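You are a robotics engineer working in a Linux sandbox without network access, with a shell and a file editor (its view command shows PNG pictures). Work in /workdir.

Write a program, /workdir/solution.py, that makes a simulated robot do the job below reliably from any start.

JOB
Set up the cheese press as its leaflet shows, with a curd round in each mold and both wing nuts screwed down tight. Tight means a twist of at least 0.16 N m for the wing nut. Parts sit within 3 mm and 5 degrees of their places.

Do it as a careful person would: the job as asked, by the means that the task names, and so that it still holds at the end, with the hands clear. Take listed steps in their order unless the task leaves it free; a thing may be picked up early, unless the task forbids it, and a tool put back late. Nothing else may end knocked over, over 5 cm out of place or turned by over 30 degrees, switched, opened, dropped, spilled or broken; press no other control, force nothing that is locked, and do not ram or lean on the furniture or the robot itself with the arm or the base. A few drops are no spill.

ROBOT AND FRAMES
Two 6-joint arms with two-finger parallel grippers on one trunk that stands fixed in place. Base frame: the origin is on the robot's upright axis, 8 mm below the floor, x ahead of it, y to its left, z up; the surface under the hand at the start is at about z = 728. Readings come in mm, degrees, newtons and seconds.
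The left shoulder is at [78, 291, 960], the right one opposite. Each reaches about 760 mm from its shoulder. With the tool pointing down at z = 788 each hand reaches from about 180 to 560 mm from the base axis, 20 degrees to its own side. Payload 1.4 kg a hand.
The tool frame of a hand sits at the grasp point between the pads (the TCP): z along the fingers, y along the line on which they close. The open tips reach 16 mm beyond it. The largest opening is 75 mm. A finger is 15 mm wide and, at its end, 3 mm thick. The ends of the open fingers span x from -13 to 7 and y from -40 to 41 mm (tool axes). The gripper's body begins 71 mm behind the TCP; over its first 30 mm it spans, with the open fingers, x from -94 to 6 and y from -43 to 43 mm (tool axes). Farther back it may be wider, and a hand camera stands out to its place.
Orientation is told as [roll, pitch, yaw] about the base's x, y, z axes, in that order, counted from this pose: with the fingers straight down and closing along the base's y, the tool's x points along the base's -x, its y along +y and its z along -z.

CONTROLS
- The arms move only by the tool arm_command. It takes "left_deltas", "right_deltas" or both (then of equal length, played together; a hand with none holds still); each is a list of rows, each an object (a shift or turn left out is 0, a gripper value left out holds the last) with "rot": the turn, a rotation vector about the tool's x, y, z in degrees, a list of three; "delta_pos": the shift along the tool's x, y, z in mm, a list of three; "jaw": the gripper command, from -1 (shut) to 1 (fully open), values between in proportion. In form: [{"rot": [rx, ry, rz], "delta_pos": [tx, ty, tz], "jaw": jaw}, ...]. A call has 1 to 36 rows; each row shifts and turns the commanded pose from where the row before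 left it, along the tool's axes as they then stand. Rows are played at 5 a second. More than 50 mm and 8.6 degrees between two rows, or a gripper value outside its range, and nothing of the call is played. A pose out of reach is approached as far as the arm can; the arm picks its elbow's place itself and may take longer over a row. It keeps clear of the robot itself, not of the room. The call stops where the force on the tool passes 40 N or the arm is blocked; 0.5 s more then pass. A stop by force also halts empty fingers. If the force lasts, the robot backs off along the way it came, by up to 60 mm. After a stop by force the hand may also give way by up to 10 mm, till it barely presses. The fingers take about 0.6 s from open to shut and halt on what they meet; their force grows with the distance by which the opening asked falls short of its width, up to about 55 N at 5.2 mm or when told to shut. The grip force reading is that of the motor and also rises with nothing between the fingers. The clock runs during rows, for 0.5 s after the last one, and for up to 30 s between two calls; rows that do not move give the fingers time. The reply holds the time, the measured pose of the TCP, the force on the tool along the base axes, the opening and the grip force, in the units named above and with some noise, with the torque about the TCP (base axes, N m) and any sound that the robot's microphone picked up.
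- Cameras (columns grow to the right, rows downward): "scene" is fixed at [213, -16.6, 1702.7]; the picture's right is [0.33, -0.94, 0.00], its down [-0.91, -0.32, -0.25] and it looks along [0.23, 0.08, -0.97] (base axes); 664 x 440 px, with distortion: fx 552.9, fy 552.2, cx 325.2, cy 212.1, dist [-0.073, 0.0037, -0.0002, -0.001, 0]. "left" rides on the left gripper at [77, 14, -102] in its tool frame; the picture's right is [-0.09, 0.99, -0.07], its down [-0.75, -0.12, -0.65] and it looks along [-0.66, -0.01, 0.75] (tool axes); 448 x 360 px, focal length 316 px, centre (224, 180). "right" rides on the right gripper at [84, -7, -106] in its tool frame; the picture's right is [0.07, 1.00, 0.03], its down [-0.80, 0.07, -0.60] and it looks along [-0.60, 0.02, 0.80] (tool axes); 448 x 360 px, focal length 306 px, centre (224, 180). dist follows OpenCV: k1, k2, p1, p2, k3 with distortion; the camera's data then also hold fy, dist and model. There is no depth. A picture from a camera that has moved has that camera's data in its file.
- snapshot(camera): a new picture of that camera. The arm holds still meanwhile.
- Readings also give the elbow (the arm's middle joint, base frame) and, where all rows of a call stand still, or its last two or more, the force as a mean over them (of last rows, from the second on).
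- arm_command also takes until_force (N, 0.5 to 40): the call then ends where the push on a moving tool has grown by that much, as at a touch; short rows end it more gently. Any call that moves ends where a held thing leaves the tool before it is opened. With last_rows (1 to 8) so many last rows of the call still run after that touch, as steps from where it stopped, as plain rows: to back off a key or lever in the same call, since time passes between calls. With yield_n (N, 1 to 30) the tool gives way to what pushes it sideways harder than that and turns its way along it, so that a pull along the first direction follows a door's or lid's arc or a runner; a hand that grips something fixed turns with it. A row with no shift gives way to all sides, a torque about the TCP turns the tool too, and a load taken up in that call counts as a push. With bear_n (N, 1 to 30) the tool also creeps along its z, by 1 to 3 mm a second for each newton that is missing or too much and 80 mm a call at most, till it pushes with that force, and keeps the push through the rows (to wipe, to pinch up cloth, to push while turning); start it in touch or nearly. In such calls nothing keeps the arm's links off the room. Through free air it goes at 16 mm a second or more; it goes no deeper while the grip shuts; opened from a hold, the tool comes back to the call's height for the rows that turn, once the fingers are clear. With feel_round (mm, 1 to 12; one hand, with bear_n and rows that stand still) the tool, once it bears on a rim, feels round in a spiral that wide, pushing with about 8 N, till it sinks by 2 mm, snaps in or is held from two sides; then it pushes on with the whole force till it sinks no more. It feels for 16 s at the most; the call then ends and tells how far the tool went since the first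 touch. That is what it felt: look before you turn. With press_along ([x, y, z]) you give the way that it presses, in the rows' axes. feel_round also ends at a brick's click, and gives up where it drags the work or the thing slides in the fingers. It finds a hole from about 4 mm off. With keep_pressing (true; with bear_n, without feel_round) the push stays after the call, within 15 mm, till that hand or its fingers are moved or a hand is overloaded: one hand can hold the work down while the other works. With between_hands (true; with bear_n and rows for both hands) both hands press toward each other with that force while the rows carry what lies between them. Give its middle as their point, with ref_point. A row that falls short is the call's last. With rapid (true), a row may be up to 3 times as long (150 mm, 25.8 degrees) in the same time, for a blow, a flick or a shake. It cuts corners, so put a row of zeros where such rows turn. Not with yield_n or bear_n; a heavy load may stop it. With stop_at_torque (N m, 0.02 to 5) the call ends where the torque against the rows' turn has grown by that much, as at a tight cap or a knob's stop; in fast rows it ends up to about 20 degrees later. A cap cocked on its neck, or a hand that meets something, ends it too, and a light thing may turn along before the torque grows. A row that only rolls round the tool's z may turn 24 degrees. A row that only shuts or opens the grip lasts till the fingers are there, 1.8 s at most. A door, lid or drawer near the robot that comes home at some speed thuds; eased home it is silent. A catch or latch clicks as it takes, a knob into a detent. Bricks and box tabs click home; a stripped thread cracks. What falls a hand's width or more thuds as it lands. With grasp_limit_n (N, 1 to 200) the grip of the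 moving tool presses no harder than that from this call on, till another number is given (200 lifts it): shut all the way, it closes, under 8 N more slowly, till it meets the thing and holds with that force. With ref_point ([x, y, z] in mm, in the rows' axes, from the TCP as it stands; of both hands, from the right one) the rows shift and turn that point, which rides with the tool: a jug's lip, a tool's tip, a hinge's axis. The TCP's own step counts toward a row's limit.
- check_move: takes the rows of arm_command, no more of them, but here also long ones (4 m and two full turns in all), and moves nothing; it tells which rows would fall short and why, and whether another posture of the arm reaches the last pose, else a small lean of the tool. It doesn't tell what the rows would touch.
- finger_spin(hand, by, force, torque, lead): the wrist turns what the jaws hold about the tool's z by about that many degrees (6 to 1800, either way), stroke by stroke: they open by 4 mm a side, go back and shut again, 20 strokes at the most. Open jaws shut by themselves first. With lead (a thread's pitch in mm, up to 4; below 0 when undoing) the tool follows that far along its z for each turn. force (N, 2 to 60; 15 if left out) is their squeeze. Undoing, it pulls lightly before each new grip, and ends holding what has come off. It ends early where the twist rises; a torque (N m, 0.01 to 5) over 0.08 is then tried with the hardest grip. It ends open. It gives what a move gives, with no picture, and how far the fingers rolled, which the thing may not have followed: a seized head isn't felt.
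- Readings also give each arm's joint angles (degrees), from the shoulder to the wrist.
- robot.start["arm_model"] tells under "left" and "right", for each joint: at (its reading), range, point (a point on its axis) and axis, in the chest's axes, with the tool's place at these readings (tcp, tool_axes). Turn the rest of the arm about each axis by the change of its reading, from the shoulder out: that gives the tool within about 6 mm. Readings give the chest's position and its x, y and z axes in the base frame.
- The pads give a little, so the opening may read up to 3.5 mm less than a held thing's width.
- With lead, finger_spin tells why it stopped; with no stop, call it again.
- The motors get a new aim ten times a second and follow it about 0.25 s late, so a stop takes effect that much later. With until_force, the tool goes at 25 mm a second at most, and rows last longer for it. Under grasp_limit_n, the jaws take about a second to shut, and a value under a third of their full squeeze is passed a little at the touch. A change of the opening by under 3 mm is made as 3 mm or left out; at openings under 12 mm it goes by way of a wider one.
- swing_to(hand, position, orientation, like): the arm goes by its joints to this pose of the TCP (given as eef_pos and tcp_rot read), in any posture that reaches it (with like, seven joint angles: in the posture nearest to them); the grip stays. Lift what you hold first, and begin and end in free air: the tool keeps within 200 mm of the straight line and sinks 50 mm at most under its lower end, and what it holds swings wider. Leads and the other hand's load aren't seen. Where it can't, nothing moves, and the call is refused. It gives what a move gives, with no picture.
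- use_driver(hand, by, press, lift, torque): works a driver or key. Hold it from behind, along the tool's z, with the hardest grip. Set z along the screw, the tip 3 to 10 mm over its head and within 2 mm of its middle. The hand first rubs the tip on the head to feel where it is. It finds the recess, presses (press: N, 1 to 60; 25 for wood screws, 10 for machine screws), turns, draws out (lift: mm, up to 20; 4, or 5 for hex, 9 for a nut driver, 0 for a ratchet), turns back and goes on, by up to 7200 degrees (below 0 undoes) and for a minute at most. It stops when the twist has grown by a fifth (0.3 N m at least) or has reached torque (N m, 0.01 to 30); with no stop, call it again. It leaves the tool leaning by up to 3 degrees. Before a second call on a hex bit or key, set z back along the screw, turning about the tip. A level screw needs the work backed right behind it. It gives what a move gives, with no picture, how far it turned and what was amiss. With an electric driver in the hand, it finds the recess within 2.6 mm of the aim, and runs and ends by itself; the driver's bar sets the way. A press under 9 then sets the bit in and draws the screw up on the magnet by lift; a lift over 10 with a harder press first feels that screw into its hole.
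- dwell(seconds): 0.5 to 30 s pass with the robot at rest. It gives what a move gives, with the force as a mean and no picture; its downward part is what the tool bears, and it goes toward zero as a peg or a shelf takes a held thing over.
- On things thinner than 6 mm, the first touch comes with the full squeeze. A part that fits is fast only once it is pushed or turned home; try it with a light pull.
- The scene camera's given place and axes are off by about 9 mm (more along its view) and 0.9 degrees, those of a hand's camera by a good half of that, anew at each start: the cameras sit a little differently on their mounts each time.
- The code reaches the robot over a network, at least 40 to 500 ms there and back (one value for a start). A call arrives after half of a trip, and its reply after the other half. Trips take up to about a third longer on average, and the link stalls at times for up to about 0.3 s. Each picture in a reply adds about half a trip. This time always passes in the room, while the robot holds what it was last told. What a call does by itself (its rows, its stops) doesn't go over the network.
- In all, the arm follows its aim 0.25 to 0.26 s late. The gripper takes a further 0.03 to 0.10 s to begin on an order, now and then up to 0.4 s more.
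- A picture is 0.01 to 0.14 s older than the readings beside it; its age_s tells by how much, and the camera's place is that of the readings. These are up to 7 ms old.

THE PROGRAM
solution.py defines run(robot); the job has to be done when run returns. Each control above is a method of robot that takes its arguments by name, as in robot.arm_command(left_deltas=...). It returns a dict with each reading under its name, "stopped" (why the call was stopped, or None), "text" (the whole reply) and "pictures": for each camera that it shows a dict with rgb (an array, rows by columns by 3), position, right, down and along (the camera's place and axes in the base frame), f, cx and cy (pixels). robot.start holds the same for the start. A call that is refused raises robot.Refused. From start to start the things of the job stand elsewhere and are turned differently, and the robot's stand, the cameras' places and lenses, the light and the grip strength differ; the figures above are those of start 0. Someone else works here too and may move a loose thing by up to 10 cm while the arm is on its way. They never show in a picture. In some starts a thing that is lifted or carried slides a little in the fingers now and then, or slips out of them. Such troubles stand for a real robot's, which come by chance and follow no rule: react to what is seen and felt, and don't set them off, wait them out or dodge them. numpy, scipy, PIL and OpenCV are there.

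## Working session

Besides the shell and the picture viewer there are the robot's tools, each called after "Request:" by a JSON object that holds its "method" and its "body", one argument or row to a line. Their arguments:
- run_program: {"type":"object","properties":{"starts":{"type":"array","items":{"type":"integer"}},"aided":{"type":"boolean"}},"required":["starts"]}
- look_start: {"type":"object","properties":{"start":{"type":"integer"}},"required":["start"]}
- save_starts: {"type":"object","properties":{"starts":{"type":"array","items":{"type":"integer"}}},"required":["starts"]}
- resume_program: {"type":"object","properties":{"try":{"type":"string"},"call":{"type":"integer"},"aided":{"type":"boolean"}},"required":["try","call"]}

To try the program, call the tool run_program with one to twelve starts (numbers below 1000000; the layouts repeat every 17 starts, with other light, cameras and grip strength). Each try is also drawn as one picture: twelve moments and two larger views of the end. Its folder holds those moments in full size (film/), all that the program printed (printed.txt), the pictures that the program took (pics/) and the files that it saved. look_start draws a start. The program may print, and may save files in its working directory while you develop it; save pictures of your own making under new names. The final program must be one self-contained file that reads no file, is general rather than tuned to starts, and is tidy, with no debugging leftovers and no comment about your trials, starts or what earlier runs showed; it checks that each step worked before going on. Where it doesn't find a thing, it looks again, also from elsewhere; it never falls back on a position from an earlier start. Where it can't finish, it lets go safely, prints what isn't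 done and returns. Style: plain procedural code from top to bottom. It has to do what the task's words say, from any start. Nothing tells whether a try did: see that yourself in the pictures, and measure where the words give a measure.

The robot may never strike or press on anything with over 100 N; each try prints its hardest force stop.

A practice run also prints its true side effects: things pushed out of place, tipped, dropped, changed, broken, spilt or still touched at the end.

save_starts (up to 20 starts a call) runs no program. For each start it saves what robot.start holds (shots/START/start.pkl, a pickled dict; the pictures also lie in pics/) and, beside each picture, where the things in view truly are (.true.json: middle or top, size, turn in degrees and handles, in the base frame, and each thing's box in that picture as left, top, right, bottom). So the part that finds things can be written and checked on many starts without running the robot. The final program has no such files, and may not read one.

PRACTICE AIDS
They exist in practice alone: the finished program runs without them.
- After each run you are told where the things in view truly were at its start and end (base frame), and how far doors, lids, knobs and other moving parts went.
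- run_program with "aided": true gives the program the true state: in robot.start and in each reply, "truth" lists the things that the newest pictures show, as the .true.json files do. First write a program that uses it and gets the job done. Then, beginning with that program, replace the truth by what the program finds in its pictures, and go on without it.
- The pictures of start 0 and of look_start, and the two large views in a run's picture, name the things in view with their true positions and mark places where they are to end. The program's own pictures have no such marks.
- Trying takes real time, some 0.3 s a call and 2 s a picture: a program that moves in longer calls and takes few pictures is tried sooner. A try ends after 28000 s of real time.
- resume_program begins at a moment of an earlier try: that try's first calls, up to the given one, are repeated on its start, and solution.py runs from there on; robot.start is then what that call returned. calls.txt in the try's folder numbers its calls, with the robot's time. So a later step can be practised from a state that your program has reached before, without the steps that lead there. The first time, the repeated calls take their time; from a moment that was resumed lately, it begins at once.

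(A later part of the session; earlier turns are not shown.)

```bash
cd /workdir/src && wc -l *.py && cat p8_set.py
```

```text
   182 p1_kin.py
   211 p2_cam.py
   262 p3_shape.py
   152 p4_move.py
   228 p5_find.py
   250 p6_plan.py
   473 p7_act.py
   305 p8_set.py
   133 p9_run.py
  2196 total
# ---------------------------------------------------------------- setting the parts up

# In the leaflet's order: each kind's distance from the base's middle, the height of its place, and
# the height of the top of what it has to pass over or into on its way there.
STACK = {'pan': (0, 27, ROD_TOP), 'curd': (SEAT_X, 34, 34), 'mold': (SEAT_X, 30, 70.4),
         'follower': (SEAT_X, 70.4, 87.6), 'bar': (0, 110.6, ROD_TOP), 'spring': (ROD_X, 128, ROD_TOP),
         'washer': (ROD_X, 153, ROD_TOP), 'nut': (ROD_X, ROD_TOP - 3.3, ROD_TOP)}
PLACES = [(kind, side * STACK[kind][0]) for kind in STACK for side in (1, -1)[:COUNTS[kind]]]
NUT_SEAT, THREAD_PITCH = 161.7, 1.27
TIGHT = 0.16


def press():
    base = WORLD['base']
    return [base] + [thing for thing in WORLD['things'] if 'rides' in thing]


def part_at(place):
    return next((thing for thing in WORLD['things'] if 'rides' in thing and thing['place'] == place), None)


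def on_press(x, height, spin=0):
    return WORLD['base']['pose'] @ frame(np.array([x, 0, height]) * WORLD['scale'], turn(Z * spin))


def in_press(place):
    return point(inv(sized(WORLD['base'])), place)


def spin_on_press(pose):
    return heading(pose[:3, 0] @ WORLD['base']['pose'][:3, :3])


def work_spot(base, others):
    """Where both hands reach over the rods best, with few things in the way; and these things."""
    poses = spots_on_board((80, 90, 100), 3)
    poses = poses[(off_board(poses[:, :3, 3]) < -45) & (abs(poses[:, 1, 3]) < 30) & (poses[:, 0, 3] > 310)]
    rods = carry(poses, np.array([X, -X]) * ROD_X)[..., :2]
    far = norm(rods - [shoulder(hand)[:2] for hand in HANDS], axis=-1).max(1)
    blocked = np.array([distance(dict(base, pose=np.eye(4)), carry(inv(poses) @ sized(other), SHAPES[other['kind']]['skin'])
                                 * [1, 1, 0]).min(1) < 16 for other in others])
    best = (np.exp((far - 375) / 20) + blocked.sum(0) + 2 * abs(poses[:, 0, 0])).argmin()
    return poses[best], [other for other, in_way in zip(others, blocked[:, best]) if in_way]


def shut_in(thing, base, spot):
    """Whether a thing is better taken now than when its turn comes, with the press on the spot."""
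    earlier = PLACES[:[kind for kind, _ in PLACES].index(thing['kind'])]
    parts = [new_thing(kind, spot @ frame([x, 0, STACK[kind][1]])) for kind, x in earlier]
    later = rate_picking(thing, [thing, dict(base, pose=spot), *parts])[1].max()
    return later < POOR and rate_picking(thing, lying_about())[1].max() > later + 5


def place_base(base):
    """Clears a spot near the robot and carries the base there."""
    spot, in_way = work_spot(base, lying_about(base))
    log('spot', spot[:3, 3], [thing['kind'] for thing in in_way])
    for thing in lying_about(base):
        if any(thing is other for other in in_way) or shut_in(thing, base, spot):
            move_aside(thing, dict(base, pose=spot))
    hand, goal = fetch(base, [spot], LIFT, -np.inf)
    put_down(hand, goal, goal)
    if norm(base['pose'][:3, 3] - spot[:3, 3]) > 25 or tilt(base['pose']) > 2.5:
        raise RuntimeError('the base does not stand on its spot')
    base['pose'] = base['pose'] @ frame(rotation=turn(Z * 180 * (base['pose'][1, 0] < 0)))
    WORLD['base'] = base


def measure(thing, spread, views, slack, reaches=NEAR):
    """Fits a thing and the press together."""
    parts, trial = [part for part in press() if part is not thing], dict(thing, rides=None)
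    fit([*parts, trial], [freedom(2, 1.5, 0.3, 1)] * len(parts) + [spread], views, reaches, slack)
    thing.update({key: trial[key] for key in ('pose', 'size', 'score', 'scores', 'shown')})
    if parts[0]['score'] < 0.25:
        raise RuntimeError('the press is not where it was')


def sight(hand):
    """Measures the held thing against the press, with both hands' cameras."""
    check_width(hand)
    thing, views = ARMS[hand]['held'], [look(hand), look(OTHER[hand])]
    before, was = thing['pose'], WORLD['base']['pose']
    measure(thing, grip_freedom(hand), views, [0.2, 1.5])
    if min(thing['scores'][0], thing['score']) < 0.42:
        fit_in_fingers(hand, views, [0.2, 1.5], press())
        measure(thing, grip_freedom(hand), views, [0.2, 1.5])
    log('sight', 'base', (WORLD['base']['pose'] - was)[:3, 3], WORLD['base']['scores'], thing['kind'], (thing['pose'] - before)[:3, 3], turn_of(thing['pose'][:3, :3] @ before[:3, :3].T), thing['scores'], thing['shown'], '%.3f' % (thing['size'][0] / WORLD['scale']), show=(views, [thing, *press()]))
    keep_grip(hand, views[0])


def bring(hand, pose, step, rest=2):
    arm = ARMS[hand]
    slide(hand, shifted(pose, arm['lead']) @ inv(arm['hold']), step, rest=rest, free=False)
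    check_width(hand)


def lower(hand, pose, step, hole=0, gain=(0.6, 0.6, 0)):
    """Takes the held thing down to a pose and learns by how much the arm misses it. Gives the height left."""
    arm = ARMS[hand]
    bring(hand, pose, step)
    miss = point(arm['held']['pose'] - pose, hole * X)
    arm['lead'] = np.clip(arm['lead'] - np.clip(miss, -3, 3) * gain, -6, 6)
    log('lower', miss @ WORLD['base']['pose'][:3, :3], turn_of(arm['held']['pose'][:3, :3] @ pose[:3, :3].T), 'lead', arm['lead'] @ WORLD['base']['pose'][:3, :3], arm['force'])
    return miss[2]


def hover(hand, x, spin, moves):
    """Carries the held thing over its place and brings the other hand's camera to watch it there."""
    arm, (_, low, top) = ARMS[hand], STACK[ARMS[hand]['held']['kind']]
    tools = np.array(moves) @ on_press(x, low, spin) @ inv(arm['hold'])
    travel(hand, posture_for(hand, tools[-1]))
    arm.update(ahead=list(posture_for(hand, tools)), lead=np.zeros(3))
    own, closing = (tools[-1] @ mount(hand))[:3, 2], tools[-1, :3, 1]
    vantage(OTHER[hand], on_press(x, top)[:3, 3], (200, 240, 280, 330)[not x:], (15, 25, 35, 50),
            lambda way: 3 * norm(cross(way, own), axis=1) - (4 if x else -2) * (way @ closing) ** 2)
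    sight(hand)
    lower(hand, on_press(x, top + (9 if x else 16), spin), 4, gain=0.7)


def search_step(hand, attempt):
    """A shift of the aim that spirals outward once a few attempts have failed, farthest along the camera's view."""
    step = turn(Z * 137 * attempt) @ X * np.clip(attempt / 3 - 0.7, 0, 2.5) * [1.5, 0.7, 0]
    return frame(turn(Z * heading(ARMS[hand]['tool'][:3, 0])) @ step)


def thread(hand, x, top, holes):
    """Dips the held thing on to a top again and again, correcting its aim, till it slides down past it.

    holes are the places along the thing's x that meet a top; a thing with two leans toward the first.
    """
    thing, lean = ARMS[hand]['held'], frame(rotation=turn(Y * 5 * np.sign(holes[0])))
    for attempt in range(16 * len(holes)):
        sight(hand)
        misses = [in_press(point(sized(thing), hole * X)) - [x + hole, 0, top] for hole in holes]
        log('thread', *misses)
        outside = [hole for hole, miss in zip(holes, misses) if miss[2] > -4 or norm(miss[:2]) > 5]
        if outside:
            level, to_hole = search_step(hand, attempt // len(holes)) @ on_press(x, top), frame(outside[0] * WORLD['scale'] * X)
            leaning = level @ to_hole @ lean @ inv(to_hole)
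            bring(hand, shifted(leaning, 8 * Z), 6, 1)
            if lower(hand, shifted(leaning if len(outside) > 1 else level, -8 * Z), 3.5, outside[0]) > 4:
                bring(hand, shifted(leaning, (9 if x else 7.5) * Z), 6)
        elif lower(hand, on_press(x, top - 16), 5) < 6:
            return
        else:
            bring(hand, on_press(x, top + (9 if x else 16)), 6)
    raise RuntimeError(f'the {thing["kind"]} does not go into its place')


def settle(hand, x, height, spin=0):
    """Sets the held thing down again and again till it stands on the middle of its place."""
    for attempt in range(12):
        bring(hand, on_press(x, height + 10, spin), 6, 1)
        lower(hand, on_press(x, height - 1, spin), 3.5)
        sight(hand)
        miss = in_press(ARMS[hand]['held']['pose'][:3, 3]) - [x, 0, height]
        log('settle', miss)
        if norm(miss * [1, 1, 0.3]) < 1.1 + attempt / 8:
            return


def stack(thing, x):
    """Takes a part down to its place and lets go of it. Gives the hand that did it."""
    _, low, top = STACK[thing['kind']]
    rise = (max(top, low + 15) - low + 24) * WORLD['scale']
    moves = [frame(Z * height) for height in np.linspace(0, rise, 2 + int(rise / 35))]
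    hand, goal = fetch(thing, [on_press(x, low)], moves, FAIR if x else 1.6 * FAIR)
    ARMS[hand]['hold'] = ARMS[hand]['hold'] @ inv(goal) @ on_press(x, low)
    hover(hand, x, 0, moves)
    if top > low:
        nearer = np.copysign(ROD_X, in_press(ARMS[hand]['tool'][:3, 3])[0])
        thread(hand, x, top, (0,) if x else (nearer, -nearer))
    for height in np.arange(top - 40, low + 12, -30):
        lower(hand, on_press(x, height), 8)
    if thing['kind'] in ('curd', 'mold', 'follower', 'spring') or lower(hand, on_press(x, low - 1), 6) > 4:
        settle(hand, x, low)
    let_go(hand, rise)
    return hand


def catch_thread(hand, x, spin):
    """Turns the held nut on the rod's top till it has sunk into the thread."""
    for _ in range(4):
        settle(hand, x, ROD_TOP - 1, spin)
        for turned in (50, 100, 150):
            bring(hand, on_press(x, ROD_TOP - 7, spin - turned), 12)
            log('turn', in_press(ARMS[hand]['held']['pose'][:3, 3]) - [x, 0, ROD_TOP], ARMS[hand]['force'], ARMS[hand]['torque'])
        relax(hand)
        sight(hand)
        miss = in_press(ARMS[hand]['held']['pose'][:3, 3]) - [x, 0, ROD_TOP]
        log('catch', miss)
        if -6.5 < miss[2] < -1.8 and norm(miss[:2]) < 2.5:
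            return
        bring(hand, on_press(x, ROD_TOP + 1, spin), 18)
        bring(hand, on_press(x, ROD_TOP + 10, spin), 6)
        sight(hand)
    raise RuntimeError('the nut does not catch the thread')


def start_nut(nut, x):
    """Starts a nut on its rod and lets go of it. Gives the hand that did it."""
    moves = [on_press(x, rise, -turned) @ inv(on_press(x, 0))
             for turned, rise in ((150, 30), (150, 0), (100, 0), (50, 0), (0, 0), (0, 27))]
    hand, goal = fetch(nut, [on_press(x, STACK['nut'][1], spin) for spin in range(0, 180, 15)], moves, 0.7 * FAIR)
    hover(hand, x, spin_on_press(goal), moves)
    catch_thread(hand, x, spin_on_press(goal))
    let_go(hand, 30)
    return hand


def sits(thing, place, views, slack):
    """Measures a part, starting from its place on the press. Counts it to the press if it sits there."""
    kind, x = place
    thing.update(pose=on_press(x, thing.get('height', STACK[kind][1]), spin_on_press(thing['pose'])),
                 rides=WORLD['base'], place=place)
    fit(press(), [freedom(3, 2, 0.3, 1)] * len(press()), views, NEAR, slack)
    measure(thing, freedom(2, 2, 3, 2), views, slack, CLOSE)
    if kind == 'nut':
        refit(thing, freedom(1, 1.5, 1, 30), views, slack, press(), 0.42)
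    miss = in_press(thing['pose'][:3, 3]) - [x, 0, STACK[kind][1]]
    log('SET', kind, x, miss, tilt(thing['pose']), thing['score'], thing['scores'], thing['shown'], show=(views, [thing, *press()]))
    thing['height'] = STACK[kind][1] + miss[2]
    if kind == 'nut':
        miss[2] = 2.2 * max(miss[2], 0)
    if thing['score'] < 0.28 or norm(miss * [1, 1, 0.7]) > (2.7 if abs(x) == SEAT_X else 3.6) or tilt(thing['pose']) > 6:
        del thing['rides'], thing['height']
    return 'rides' in thing


def handiness(thing, x):
    """Ranks loose parts for a place: one that is nearly there comes first, then the one more to its side.

    A lying nut changes hands, so it suits a place if the hand of the other side can pick it up.
    """
    crosswise = 0
    if thing['kind'] == 'nut' and tilt(thing['pose']) > 45:
        crosswise = 1 if rate_picking(thing, lying_about())[1][int(x > 0)].max() > 0.7 * FAIR else -1
    return norm(in_press(middle(thing))[:2] - [x, 0]) < 30, crosswise, middle(thing)[1] * x * (-1 if crosswise else 1)


def set_up(place):
    """Takes the handiest loose part of its kind to a place on the press, and checks that it sits there."""
    kind, x = place
    loose = [thing for thing in WORLD['things'] if thing['kind'] == kind and 'rides' not in thing]
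    if not loose:
        raise RuntimeError(f'no {kind} is to be seen')
    thing = max(loose, key=lambda thing: handiness(thing, x))
    hand = start_nut(thing, x) if kind == 'nut' else stack(thing, x)
    views = [look(hand), look(OTHER[hand])]
    if not sits(thing, place, views, [0.2, 1.5]):
        thing['views'] = views
        refit(thing, freedom(4, 6, 8, 10), views, [0.2, 1.5], press(), 0.55)
        if thing['score'] < 0.45:
            raise RuntimeError(f'the {kind} did not stay at its place')


def stroke(hand, nut, x, spin, last):
    """Turns the gripped nut clockwise, a step at a time, till the last spin or till it is tight.

    It is tight once several readings of the twist, less that of the idle nut, lie well over what is asked.
    """
    arm, twists = ARMS[hand], nut.setdefault('twists', [0.08] * 9)
    while spin > last + 3 and not nut.get('tight'):
        rising = max(twists[-3:]) > np.median(twists) + TIGHT / 2
        step = min(5 if rising else 15 if nut['height'] < NUT_SEAT + 2.2 else 45, spin - last)
        spin, nut['height'] = spin - step, nut['height'] - THREAD_PITCH * step / 360
        nut['pose'] = on_press(x, max(nut['height'], NUT_SEAT), spin)
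        if slide(hand, nut['pose'] @ wing_grip(), 18, free=False) or arm['width'] < 0.85 * WING_SPAN * WORLD['scale']:
            return
        twists.append(arm['torque'][2])
        log('twist', '%.0f' % spin, nut['height'], arm['torque'][2], arm['force'], (inv(nut['pose']) @ arm['tool'] @ inv(wing_grip()))[:3, 3], arm['width'])
        nut['tight'] = np.clip(twists[-6:] - np.median(twists) - TIGHT, 0, 0.1).sum() > 0.16


def screw_down(nut, x):
    """Runs a started nut down and tightens it, half a turn at a time."""
    hand = 'left' if x > 0 else 'right'
    spins = np.arange(0, 360, 5)
    tools = [[on_press(x, ROD_TOP, spin - turned) @ wing_grip() for spin in spins] for turned in range(-20, 181, 20)]
    first = spins[room(hand, posture_for(hand, np.array(tools))).min(0).argmax()]
    park(OTHER[hand])
    ARMS[hand]['opening'] = 62
    travel(hand, posture_for(hand, on_press(x, ROD_TOP + 22, first) @ wing_grip()), rest=3)
    for _ in range(26):
        view = look(hand)
        measure(nut, freedom(0.7, 1, 0.5, 10), [view], [0.2])
        refit(nut, freedom(0.7, 1, 0.5, 30), [view], [0.2], press(), 0.42)
        spin = first + 20 - (first + 20 - spin_on_press(nut['pose'])) % 180
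        log('stroke', '%.0f' % first, '%.0f' % spin, in_press(nut['pose'][:3, 3]), nut['score'], WORLD['base']['score'], show=([view], [nut, *press()]))
        if nut['score'] < 0.28 or norm(in_press(nut['pose'][:3, 3])[:2] - [x, 0]) > 4:
            raise RuntimeError('the nut is not on its rod')
        arrive(hand, on_press(x, max(nut['height'], NUT_SEAT), spin) @ wing_grip(), 2.5)
        set_jaws(hand, 0)
        if abs(ARMS[hand]['width'] / WORLD['scale'] - WING_SPAN) < 4:
            stroke(hand, nut, x, spin, first - 180)
        relax(hand)
        set_jaws(hand, 62)
        if nut.get('tight'):
            slide(hand, shifted(ARMS[hand]['tool'], 32 * Z))
            return
        for spin in (first - 90, first):
            slide(hand, on_press(x, max(nut['height'], NUT_SEAT) + 3, spin) @ wing_grip(), 24, rest=2 * (spin == first))
    raise RuntimeError('a nut does not get tight')
```

```bash
cd /workdir/src && cat p9_run.py
```

```text
# ---------------------------------------------------------------- the job, and getting over mishaps

def succeeds(action, *arguments):
    """Runs an action. Gives whether it went through."""
    try:
        action(*arguments)
        return True
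    except (RuntimeError, WORLD['robot'].Refused) as mishap:
        print(f'Mishap: {mishap}.')
        log('MISHAP', mishap)
        return False


def put_away(hand):
    """Lifts the held thing clear of the press and puts it on the board, or back where it has just been taken from."""
    arm, thing = ARMS[hand], ARMS[hand]['held']
    arm['firm'] = False
    check_grip(hand)
    if WORLD['base'] and (abs(in_press(middle(thing))[:2]) < [110, 50]).all():
        rise = STACK[thing['kind']][2] + 20 - in_press(thing['pose'][:3, 3])[2]
        slide(hand, shifted(arm['tool'], max(rise, 0) * Z), 8)
    if thing['kind'] != 'base' and norm((thing['pose'] - thing['source'])[:3, 3]) > 70:
        succeeds(lambda: put_aside(hand, free_spots(thing, WORLD['things'][0], HANDS)))
    if arm['held']:
        put_down(hand, thing['source'], thing['source'])


def withdraw(hand):
    """Opens the fingers where they are and backs away."""
    arm = ARMS[hand]
    relax(hand)
    arm.update(held=None, load=0, ahead=[], sag=np.zeros(6))
    set_jaws(hand, max(arm['width'] + 14, 45))
    if clearance(hand, arm['posture'][None], arm['width'], lying_about())[0] < 20:
        slide(hand, shifted(arm['tool'], 30 * way_out(arm['tool'])))


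def clear_hands():
    for hand in sorted(HANDS, key=lambda hand: bool(ARMS[hand]['held'])):
        if ARMS[hand]['held']:
            succeeds(put_away, hand)
        succeeds(withdraw, hand)
        succeeds(park, hand)
        succeeds(set_jaws, hand, OPENING)


def look_round():
    """Pictures of the whole work place, from other places than before."""
    views = []
    for hand in HANDS:
        for posture in SURVEY * MIRROR[hand] + WORLD['chance'].uniform(-6, 6, SURVEY.shape):
            if room(hand, posture) > 0 and clearance(hand, posture[None], OPENING, lying_about())[0] > 20:
                travel(hand, posture, rest=3)
                views.append(look(hand))
        park(hand)
    align(views)
    return views


def review_press(views):
    """Finds the press again, and checks which of the newest parts sit on it; the others count as loose."""
    base = WORLD['base']
    before = base['pose']
    refit(base, freedom(15, 2, 0.5, 10), best_views(views, middle(base), 10), 1, press(), 0.45)
    log('review', (base['pose'] - before)[:3, 3], base['score'])
    if len(press()) == 1 and (base['score'] < 0.4 or norm(base['pose'] - before) > 25):
        WORLD['base'] = None
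        return
    for part in press()[1:]:
        part['pose'] = base['pose'] @ inv(before) @ part['pose']
    close = []
    for hand in HANDS:
        close += watch(hand, on_press(0, 100)[:3, 3], 2)
        park(hand)
    for kind, x in undone()[:1]:
        if not part_at((kind, x)):
            WORLD['things'].append(dict(new_thing(kind, on_press(x, 0)), rides=base, place=(kind, x)))
    for side in (1, -1):
        for place in reversed(PLACES):
            if side * place[1] >= 0 and part_at(place):
                if part_at(place).get('tight') or sits(part_at(place), place, close, 1):
                    break


def recover():
    clear_hands()
    views = look_round()
    if WORLD['base']:
        review_press(views)
    take_stock(views)


def first_look():
    views = survey()
    calibrate(views)
    for view in views:
        prepare_view(view)
    find_board(views)
    take_stock(views)
    for hand in HANDS:
        set_jaws(hand, OPENING)


def undone():
    return [place for place in PLACES if not part_at(place) or not part_at(place).get('tight', place[0] != 'nut')]


def next_step():
    place = undone()[0]
    if not WORLD['base']:
        bases = [thing for thing in WORLD['things'] if thing['kind'] == 'base']
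        if not bases:
            raise RuntimeError('the base is not to be seen')
        place_base(bases[0])
    elif part_at(place):
        screw_down(part_at(place), place[1])
    else:
        set_up(place)


def run(robot):
    begin(robot)
    first_look()
    mishaps = 0
    for _ in range(3 * len(PLACES)):
        if not undone() or mishaps == 10:
            break
        if not succeeds(next_step):
            mishaps += 1
            succeeds(recover)
    clear_hands()
    for kind, x in undone():
        print('Not done: the', ('right ', '', 'left ')[int(np.sign(x)) + 1] + kind)
```

```bash
cd /workdir/src && cat p7_act.py
```

```text
# ---------------------------------------------------------------- looking, taking and putting down

SQUEEZE = {'curd': 3, 'mold': 15, 'spring': 20, 'follower': 30, 'washer': 30, 'nut': 30}
WEIGHT = {'base': 5.35, 'bar': 0.75, 'pan': 0.5, 'curd': 0.6}
TIPPING = {'curd': 24, 'mold': 24, 'follower': 24, 'spring': 16, 'washer': 24, 'nut': 16}
FOUND = 0.34
FAIR, POOR = -14, -24
SLACK = (14, 9)
LIFT = [frame(), frame(35 * Z)]


def park(hand):
    if abs(ARMS[hand]['posture'] - PARKED[hand]).max() > 5:
        travel(hand, PARKED[hand], rest=0)


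def vantage(hand, place, distances, slopes, appeal):
    """Brings the hand's camera to look at a place; appeal rates the directions of view."""
    options = np.array(list(itertools.product(distances, slopes, range(-130, 131, 10), (-25, 0, 25))))
    cameras = np.array([frame(place, turn(Z * bearing) @ turn(Y * (slope - 90)) @ DOWN @ turn(Z * (roll + 90)))
                        @ frame(-far * Z, turn(X * -8)) for far, slope, bearing, roll in options])
    postures = posture_for(hand, cameras @ inv(mount(hand)))
    good = room(hand, postures) > 1
    options, eyes, postures = options[good], cameras[good, :3, 3], postures[good]
    gaps = clearance(hand, postures, ARMS[hand]['width'], lying_about()) if good.any() else np.zeros(1)
    if gaps.max() < 5:
        raise RuntimeError(f'the {hand} camera cannot look there')
    worth = appeal(unit(place - eyes)) - 30 * np.exp(-gaps / 8) - options[:, 0] / 100 - abs(options[:, 3]) / 80
    balls, radii = arm_balls(OTHER[hand], ARMS[OTHER[hand]]['posture'], ARMS[OTHER[hand]]['width'], False)
    beyond = np.maximum((balls - place) @ unit(eyes - place).T, 30)
    aside = norm(balls[:, None] - place - beyond[..., None] * unit(eyes - place), axis=-1) - radii[:, None]
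    worth += np.clip(aside.min(0), -10, 15) / 8 - 6 * screened(place - 30 * X, eyes)
    for thing in lying_about():
        if distance(thing, place[None])[0] > 12:
            worth -= 2 * hides(thing, np.tile(place, (len(eyes), 1)), eyes)
    travel(hand, postures[worth.argmax()], rest=3)


def take_stock(views):
    """Finds all parts that are neither held nor set up yet."""
    bare = bare_ground(views)
    area = (off_board(PLAN) < 110) & (bare < 0.8)
    known = [thing for thing in WORLD['things'] if 'rides' in thing or thing is WORLD['base']]
    for kind, count in COUNTS.items():
        wanted = count - sum(thing['kind'] == kind for thing in known)
        if wanted:
            known += [thing for thing in detect(kind, views, area, known)[:wanted] if thing['worth'] > FOUND - 0.03]
        if kind == 'base' and known and WORLD['doubt'] > 0.01:
            WORLD.update(scale=known[0]['size'][0], doubt=1e-5)
    WORLD['things'] = known
    map_clutter(bare)


def find_again(hand, thing):
    """Looks from four sides for a thing that isn't where it was."""
    place, views, sights = middle(thing), [], [X]
    place[2] = ground(place) + 10
    for _ in range(4):
        vantage(hand, place, (290, 340), (45, 60, 75), lambda sight: 4 * cdist(sight, sights).min(1))
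        views.append(look(hand))
        sights = [unit(place - view['pose'][:3, 3]) for view in views]
    align(views)
    area = (norm(PLAN - place[:2], axis=-1) < 130) & (off_board(PLAN) < 120) & (bare_ground(views) < 0.7)
    found = detect(thing['kind'], views, area, lying_about(thing), 0.4)
    log('found', *[(middle(one), '%.0f %.2f' % (tilt(one['pose']), one['worth'])) for one in found[:2]], show=(views, found[:1] or [thing]))
    if not found or found[0]['worth'] < FOUND:
        raise RuntimeError(f'a {thing["kind"]} is not where it was')
    thing.update(found[0])


def still_there(hand, thing, least):
    """Takes a picture of a loose thing and, if it shows about where it should, corrects its pose."""
    view, trial, others = look(hand), dict(thing), lying_about(thing)
    refit(trial, freedom(4, 1, 2, 4, blur(thing)), [view], 0.3, others, 0.45)
    if trial['shown'][0] < 10:
        return True
    earlier = [dict(old, pose=shifted(old['pose'], middle(trial) - middle(thing))) for old in thing['views'][-6:]]
    refit(trial, freedom(2, 2, 6, 8, blur(thing)), [*earlier, view], [2] * len(earlier) + [0.3], others, 0.4, NEAR)
    log('still', thing['kind'], middle(trial) - middle(thing), trial['scores'], trial['shown'][-1], '%.3f' % (trial['size'][0] / WORLD['scale']), show=([view], [trial]))
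    if trial['scores'][-1] < least:
        return False
    thing.update(trial, views=[*earlier, view])
    return True


def rate_picking(thing, things):
    """For each hand and grip: the tool's pose and how well the thing can be picked up so from among the things."""
    for awkward in (0, 1):
        thing['awkward'] = awkward
        tools, worth = zip(*[rate_grips(hand, thing, [thing['pose']], (), SLACK[awkward], things) for hand in HANDS])
        worth = worth - grips(thing)[2]
        if worth.max() > POOR:
            break
    return np.array(tools), worth


def best_of(worth):
    return np.unravel_index(worth.argmax(), worth.shape)


def arrive(hand, tool, within):
    """Slides to a pose, and corrects while the tool rests too far from it."""
    for _ in range(3):
        stopped = slide(hand, tool)
        if stopped or norm(tool[:3, 3] - ARMS[hand]['tool'][:3, 3]) < within:
            return stopped
    return None


def blur(thing):
    """By what share blurred edges may make a thing look smaller or larger."""
    return 0.25 / SHAPES[thing['kind']]['reach']


def grip_freedom(hand):
    """How a held thing may differ from where it is thought to be: by sliding along the pads, and in depth."""
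    tool, thing = ARMS[hand]['tool'], ARMS[hand]['held']
    turns = np.vstack([tool[:3, :3].T * [[2], [5], [3]], thing['pose'][:3, 2] * 7 * (thing['kind'] == 'base')])
    moves = np.vstack([np.c_[tool[:3, :3].T * [[2.5], [1], [1.5]], np.zeros((3, 3))],
                       np.c_[np.radians(cross(turns, middle(thing) - tool[:3, 3])), turns]])
    deeper = np.r_[(thing['pose'] - tool @ mount(hand))[:3, 3], 0, 0, 0, 1, 1, 1] * blur(thing)
    return block_diag(moves.T @ moves, freedom(0, 0, 0, 0, blur(thing))[6:, 6:]) + np.outer(deeper, deeper)


def refit(thing, spread, views, slack, others, enough, reaches=WIDE):
    """Fits a thing from its last pose and, while that scores too little, from poses round about."""
    chance, best, pivot = np.random.default_rng(0), dict(merit=-1), middle(thing)
    axis = thing['pose'][:3, 2] * is_round(thing['kind'])
    for number in range(20):
        shift, rotation, grow = chance.multivariate_normal(np.zeros(9), spread * number / 5).reshape(3, 3)
        move = frame(pivot + shift, turn(rotation - axis * (axis @ rotation))) @ frame(-pivot)
        trial = dict(thing, pose=move @ thing['pose'], size=thing['size'] * (1 + grow))
        fit([trial], [spread], views, reaches, slack, [other for other in others if other is not thing])
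        change = np.r_[middle(trial) - pivot, turn_of(trial['pose'][:3, :3] @ thing['pose'][:3, :3].T)]
        trial['merit'] = trial['score'] - min(change @ inv(spread[:6, :6]) @ change / 200, 0.1)
        if trial['merit'] > best['merit'] + 0.03:
            best = trial
        if best['merit'] > enough:
            break
    thing.update(best)


def watch(hand, place, count, sights=()):
    """Pictures of a place from the hand's camera, from directions that differ from each other."""
    views, sights = [], [-Z, *sights]
    for _ in range(count):
        vantage(hand, place, (280, 330, 390), (20, 30, 45, 60, 75), lambda sight: 4 * cdist(sight, sights).min(1))
        views.append(look(hand))
        sights.append(unit(place - views[-1]['pose'][:3, 3]))
    return views


def close_on(hand, thing, width):
    """Shuts the fingers; the thing is held if they stop at its width."""
    arm = ARMS[hand]
    set_jaws(hand, 0, SQUEEZE.get(thing['kind'], 200))
    log('closed', thing['kind'], arm['width'], width)
    if not max(width - (12 if thing['kind'] == 'curd' else 5), 0.5) < arm['width'] < width + 4:
        return False
    arm.update(held=thing, hold=inv(arm['tool']) @ thing['pose'], grip_width=arm['width'], slid=0, firm=True,
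               load=WEIGHT.get(thing['kind'], 0) * WORLD['scale'] ** 3)
    return True


def check_width(hand):
    arm = ARMS[hand]
    if arm['width'] < max(arm['grip_width'] - 5, 0.4 * arm['grip_width']):
        kind = arm['held']['kind']
        arm.update(held=None, load=0)
        raise RuntimeError(f'the {kind} slipped out of the fingers')


def fit_in_fingers(hand, views, slack, others):
    """Fits the held thing where it was in the fingers or, if that scores little, where it may have slid to."""
    thing, closing, trials = ARMS[hand]['held'], ARMS[hand]['tool'][:3, 1], []
    for sunk in range(0, 21, 5):
        trials.append(dict(thing, pose=shifted(thing['pose'], sunk * (closing * closing[2] - Z))))
        refit(trials[-1], grip_freedom(hand), views, slack, others, 0.55)
        trials[-1]['merit'] -= 0.08 * (sunk > 0)
        if trials[0]['merit'] > 0.55:
            break
    thing.update(max(trials, key=lambda trial: trial['merit']))


def keep_grip(hand, view):
    """Notes how the thing sits in the fingers. One that has slid far is no longer held safely."""
    arm = ARMS[hand]
    before, arm['hold'] = arm['hold'], mount(hand) @ inv(view['fitted']) @ arm['held']['pose']
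    arm['slid'] = arm['slid'] + (arm['hold'] @ inv(before))[:3, 3]
    if arm['firm'] and norm(arm['slid']) > 8:
        arm['firm'] = False
        raise RuntimeError(f'the {arm["held"]["kind"]} slid in the fingers')


def check_grip(hand, views=()):
    """Measures how the thing sits in the fingers, in a new picture, which it gives, and in other views."""
    arm = ARMS[hand]
    thing = arm['held']
    check_width(hand)
    views, before = [look(hand), *views], thing['pose']
    fit_in_fingers(hand, views, [0.1] + [1.5] * (len(views) - 1), lying_about())
    log('grip', thing['kind'], (thing['pose'] - before)[:3, 3] @ arm['tool'][:3, :3], turn_of(thing['pose'][:3, :3] @ before[:3, :3].T) @ arm['tool'][:3, :3], thing['scores'], thing['shown'], show=(views, [thing]))
    keep_grip(hand, views[0])
    return views[0]


def reach_for(hand, thing, tool, width, least=0.3):
    """Goes to a grip under the eye of the hand's camera and shuts the fingers. Gives whether they hold the thing."""
    arm, grip, back = ARMS[hand], inv(thing['pose']) @ tool, way_out(tool)
    arm['opening'] = min(max(width + 24, 55), OPENING)
    travel(hand, posture_for(hand, shifted(tool, 45 * back)), rest=3)
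    if still_there(hand, thing, least):
        arm['opening'] = min(width + SLACK[thing['awkward']], OPENING)
        slide(hand, shifted(thing['pose'] @ grip, 16 * back))
        if still_there(hand, thing, least):
            arrive(hand, thing['pose'] @ grip, 2)
            log('at', (inv(thing['pose'] @ grip) @ arm['tool'])[:3, 3], show=(thing['views'][-1:], [thing]))
            if norm((thing['pose'] @ grip - arm['tool'])[:3, 3]) < 7 and close_on(hand, thing, width):
                arm['hold'][1, 3] -= point(arm['hold'] @ grip, 10 * Z)[1]
                return True
            set_jaws(hand, width + 14)
        slide(hand, shifted(tool, 45 * back))
    arm['opening'] = OPENING
    return False


def wing_grip():
    place, depth, rotation, _, _ = HANDLES['nut'][0]
    return grip_on(np.array(place) * WORLD['scale'], depth, rotation)


def meeting(giver):
    """A posture in which a hand offers its nut to the other one, and that one's grip on it."""
    taker, arm = OTHER[giver], ARMS[giver]
    places = itertools.product((280, 340, 400, 460), (-120, -60, 0, 60, 120), WORLD['board']['pose'][2, 3] + [130, 200, 270])
    turns = [frame(rotation=turn(Z * bearing) @ turn(Y * lean) @ turn(Z * spin))
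             for bearing in range(0, 360, 30) for lean in (20, 45, 70) for spin in range(0, 360, 30)]
    poses = (np.array([frame(place) for place in places])[:, None] @ turns).reshape(-1, 4, 4)
    options = []
    for grip in symmetries(arm['held']) @ wing_grip():
        giving, taking = (posture_for(hand, poses[:, None] @ tool @ [frame(), frame(-45 * Z)])
                          for hand, tool in ((giver, inv(arm['hold'])), (taker, grip)))
        good = np.minimum(room(giver, giving), room(taker, taking)).min(1) > 10
        options += [(a, b, grip) for a, b in zip(giving[good], taking[good])]
    for giving, taking, grip in sorted(options, key=lambda option: norm(np.array(option[:2]) - HOME)):
        arm['ahead'] = [giving[0]]
        gaps = np.r_[clearance(giver, giving, 30, lying_about()), clearance(taker, taking, 60, lying_about())]
        arm['ahead'] = []
        if (gaps > [25, 25, 4, 20]).all():
            return giving[0], grip
    raise RuntimeError('the hands find no place to meet')


def hand_over(giver):
    """Passes a nut that was picked up on its side to the other hand, which takes it by the wing tips."""
    taker, arm = OTHER[giver], ARMS[giver]
    nut, (posture, grip) = arm['held'], meeting(giver)
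    travel(giver, posture, rest=3)
    for _ in range(3):
        nut['views'] = [check_grip(giver)]
        arm['held'] = None
        try:
            taken = reach_for(taker, nut, nut['pose'] @ grip, WING_SPAN * WORLD['scale'], 0.15)
        finally:
            arm['held'] = None if ARMS[taker]['held'] else nut
        if taken:
            set_jaws(giver, arm['width'] + 12)
            slide(giver, arm['tool'] @ frame(-45 * Z))
            set_jaws(giver, OPENING)
            check_grip(taker, [look(giver)])
            park(giver)
            return taker
    raise RuntimeError('the hands could not pass the nut')


def to_pass_on(thing):
    """Which grips hold a nut by its faces, so that it has to be passed to the other hand."""
    return grips(thing)[1] == OVER_HUB * WORLD['scale']


def take(thing, tools, worth):
    """Picks a thing up with the best of the rated grips. Gives the hand that has it, or else looks for it anew."""
    side, number = best_of(worth)
    hand, tool = HANDS[side], tools[side, number]
    log('take', thing['kind'], middle(thing), 'tilt %.0f' % tilt(thing['pose']), hand, number, '%.1f' % worth.max(), tool[:3, 2], 'AWKWARD' * thing['awkward'])
    if worth.max() == -np.inf:
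        raise RuntimeError(f'no hand gets at a {thing["kind"]}')
    park(OTHER[hand])
    ARMS[hand]['tried'].append(tool)
    if not reach_for(hand, thing, tool, grips(thing)[1][number]):
        find_again(hand, thing)
        return None
    thing['source'] = thing['pose']
    slide(hand, shifted(ARMS[hand]['tool'], 16 * unit(Z + thing['awkward'] * 3 * way_out(tool))), 6, rest=0)
    slide(hand, shifted(tool, 45 * way_out(tool)))
    check_grip(hand)
    ARMS[hand]['tried'].pop()
    return hand_over(hand) if to_pass_on(thing)[number] else hand


def best_goal(hand, goals, moves):
    """Of the goals and their likes, the one that suits the way in which the thing is held; None if none does."""
    arm = ARMS[hand]
    copies = (np.array(goals)[:, None] @ symmetries(arm['held'])).reshape(-1, 4, 4)
    worth = rate_tools(hand, [move @ copies @ inv(arm['hold']) for move in moves], arm['width'] + 9, lying_about())
    log('goal', hand, '%.1f' % worth.max(), copies[worth.argmax()][:3, 3])
    return copies[worth.argmax()] if worth.max() > -np.inf else None


def relax(hand):
    """Takes the strain off the arm, so that it neither presses nor jumps when the fingers open."""
    send(hand, subdivide(hand, [ARMS[hand]['command'], ARMS[hand]['angles']], 15))


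def let_go(hand, rise):
    arm = ARMS[hand]
    relax(hand)
    arm['held'].update(views=[], squash=np.eye(4), size=np.full(3, WORLD['scale']))
    arm.update(held=None, load=0, sag=np.zeros(6))
    set_jaws(hand, arm['width'] + 10 + 5 * (arm['width'] > 30))
    slide(hand, shifted(arm['tool'], rise * Z), 20)
    arm['ahead'] = []


def put_down(hand, goal, settled):
    """Carries the held thing to a pose on the board and leaves it to settle into a second one."""
    arm, thing = ARMS[hand], ARMS[hand]['held']
    travel(hand, posture_for(hand, shifted(goal, 35 * Z) @ inv(arm['hold'])))
    check_grip(hand, watch(OTHER[hand], thing['pose'][:3, 3], thing['kind'] == 'base'))
    slide(hand, shifted(goal, 30 * Z) @ inv(arm['hold']), 6, rest=0)
    arrive(hand, shifted(goal, 8 * Z) @ inv(arm['hold']), 4)
    slide(hand, shifted(goal, -2 * Z) @ inv(arm['hold']), 4, free=False)
    let_go(hand, 35)
    set_jaws(hand, OPENING)
    thing.update(pose=settled, views=[look(hand), look(OTHER[hand])])
    refit(thing, freedom(4, 1, 1, 5), thing['views'], 1, lying_about(), 0.5)
    log('moved', thing['kind'], (thing['pose'] - settled)[:3, 3], turn_of(thing['pose'][:3, :3] @ settled[:3, :3].T), thing['scores'], thing['shown'], show=(thing['views'], [thing]))
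    if thing['score'] < FOUND:
        find_again(hand, thing)


def footprint(thing, poses):
    skin = SHAPES[thing['kind']]['skin']
    return carry(poses, skin[skin[:, 2] < (25 if thing['kind'] == 'nut' else 3)][::2] * thing['size'] + 4 * Z)


def spots_on_board(spins, step):
    cells = PLAN[::step, ::step].reshape(-1, 2)
    cells = cells[(off_board(cells) < -20) & (cells[:, 0] > 235)]
    return np.array([frame(place, turn(Z * spin)) for spin in spins for place in at_height(cells, ground(cells))])


def free_spots(thing, base, takers):
    """Poses on the board in which a thing has room, and their worth: away from the base, near one of the takers."""
    poses = spots_on_board(range(0, RESTS[thing['kind']][0][1], 15), 4)
    feet = footprint(thing, poses)
    gaps = np.where(off_board(feet).max(1) < 40, on_map('to_clutter', feet).min(1) - 15, 0)
    for other in [base, *lying_about(thing)]:
        under = carry(inv(poses), middle(other)[None])[:, 0] * [1, 1, 0] + 2 * Z
        gaps = np.min([gaps, distance(other, feet).min(1), distance(dict(thing, pose=np.eye(4)), under)], 0)
    if gaps.max() <= 5:
        raise RuntimeError(f'there is no room for the {thing["kind"]}')
    poses, gaps = poses[gaps > 5], gaps[gaps > 5]
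    places = poses[:, :3, 3]
    far = cdist(places[:, :2], [shoulder(hand)[:2] for hand in takers]).min(1)
    worth = (-20 * np.exp(-gaps / 15) - np.maximum(far - 420, 0) / 10 - norm(places - middle(thing), axis=1) / 150
             - np.maximum(290 - places[:, 0], 0) * SHAPES[thing['kind']]['reach'] / 200
             - np.maximum(110 - distance(base, places), 0) / 7 - np.maximum(off_board(places) + 40, 0) / 6)
    order = np.argsort(-worth)
    chosen = np.r_[order[:40], np.random.default_rng(0).permutation(order[40:])[:6000 // len(symmetries(thing))]]
    return poses[chosen], worth[chosen] - worth.max()


def ways_to_rest(thing, closing):
    """How a thing can be left on a spot: a handicap, the poses to let go in, and those that it settles into.

    One that is held by its faces is laid on its side; any other is stood up, a little tipped if need be.
    """
    kind, upright = thing['kind'], symmetries(thing)
    if abs(closing[2]) > 0.7:
        lying = np.vstack([resting(kind, turn(Z * spin) @ rotation, 0 * Z)['pose'] @ upright
                           for rotation, _ in RESTS[kind][1:] for spin in range(0, 360, 90)])
        return [(0, lying, lying)]
    skin, most, ways = SHAPES[kind]['skin'] * thing['size'], TIPPING.get(kind, 0), []
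    for angle in sorted(range(-most, most + 1, 8), key=abs):
        tipped = upright @ frame(rotation=turn(closing * angle))
        feet = skin[carry(tipped, skin)[..., 2].argmin(1), None]
        ways.append((abs(angle) / 3, shifted(tipped, carry(upright - tipped, feet)[:, 0]), upright))
    return ways


def best_spot(hand, thing, grip, width, spots):
    """The best of the free spots for a thing that is held so: its worth, the pose to let go in, the settled one."""
    best = -np.inf, None, None
    for handicap, *poses in ways_to_rest(thing, grip[:3, 1]):
        if best[0] > -handicap - 3:
            break
        goals, settled = (spots[0][:, None] @ pose for pose in poses)
        tools = goals.reshape(-1, 4, 4) @ grip
        worth = rate_tools(hand, [move @ tools for move in LIFT], width + 9, lying_about(thing))
        worth = worth.reshape(goals.shape[:2]) + spots[1][:, None] - handicap
        if worth.max() > best[0]:
            best = worth.max(), goals[best_of(worth)], settled[best_of(worth)]
    return best


def rate_moving(thing, picking, spots):
    """For the most promising hands and grips: how well the thing can be taken to one of the free spots so."""
    (holds, widths, _), passed = grips(thing), to_pass_on(thing)
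    worth, left = np.full(picking.shape, -np.inf), picking.copy()
    for _ in range(30):
        side, number = best_of(left)
        if left.max() <= worth.max() + 3:
            break
        if passed[number]:
            putting = best_spot(HANDS[1 - side], thing, wing_grip(), WING_SPAN, spots)[0]
        else:
            putting = best_spot(HANDS[side], thing, holds[number], widths[number], spots)[0]
        worth[side, number] = left.max() + putting
        left[side, number] = -np.inf
    return worth


def put_aside(hand, spots):
    arm = ARMS[hand]
    worth, goal, settled = best_spot(hand, arm['held'], inv(arm['hold']), arm['width'], spots)
    if worth == -np.inf:
        raise RuntimeError(f'there is no way to put the {arm["held"]["kind"]} down')
    log('spots', arm['held']['kind'], hand, '%.0f' % worth, goal[:2, 3], 'tipped %.0f' % norm(turn_of(goal[:3, :3] @ settled[:3, :3].T)))
    put_down(hand, goal, settled)


def move_aside(thing, base):
    for _ in range(5):
        tools, picking = rate_picking(thing, lying_about())
        spots = free_spots(thing, base, HANDS)
        hand = take(thing, tools, rate_moving(thing, picking, spots))
        if hand:
            return put_aside(hand, spots)
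    raise RuntimeError(f'a {thing["kind"]} could not be picked up')


def fetch(thing, goals, moves, enough):
    """Gets a thing into a hand that can bring it to one of the goals. Gives that hand and goal.

    Where no grip that is good enough suits both places, the thing is first stood on a better spot.
    A nut is held true enough only if it is taken standing, from straight above, by its wing tips.
    """
    for _ in range(7):
        tools, picking = rate_picking(thing, lying_about())
        _, widths, handicaps = grips(thing)
        nut, lying = thing['kind'] == 'nut', abs(thing['pose'][2, 2]) < 0.7
        true = (widths == WING_SPAN * WORLD['scale']) & (handicaps <= 1) if nut else True
        putting = np.array([rate_grips(hand, thing, goals, moves, 8, lying_about(thing), wanted & true)[1]
                            for hand, wanted in zip(HANDS, np.isfinite(picking) | (handicaps < 2))])
        takers = np.array(HANDS)[(putting - handicaps).max(1) >= (putting - handicaps).max() - 3]
        worth, spots = np.where(nut and tilt(thing['pose']) > 8, -np.inf, picking + putting), None
        log('direct', '%.1f' % worth.max())
        if worth.max() < enough:
            free = free_spots(thing, WORLD['things'][0], takers)
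            detour = rate_moving(thing, picking, free)
            if detour.max() > worth.max() + (-12 if lying else 2):
                worth, spots = detour, free
        hand = take(thing, tools, worth)
        goal = best_goal(hand, goals, moves) if hand and not spots else None
        if goal is not None:
            return hand, goal
        if hand:
            put_aside(hand, spots or free_spots(thing, WORLD['things'][0], takers))
            enough -= 8 * bool(spots)
    raise RuntimeError(f'a {thing["kind"]} could not be picked up')
```

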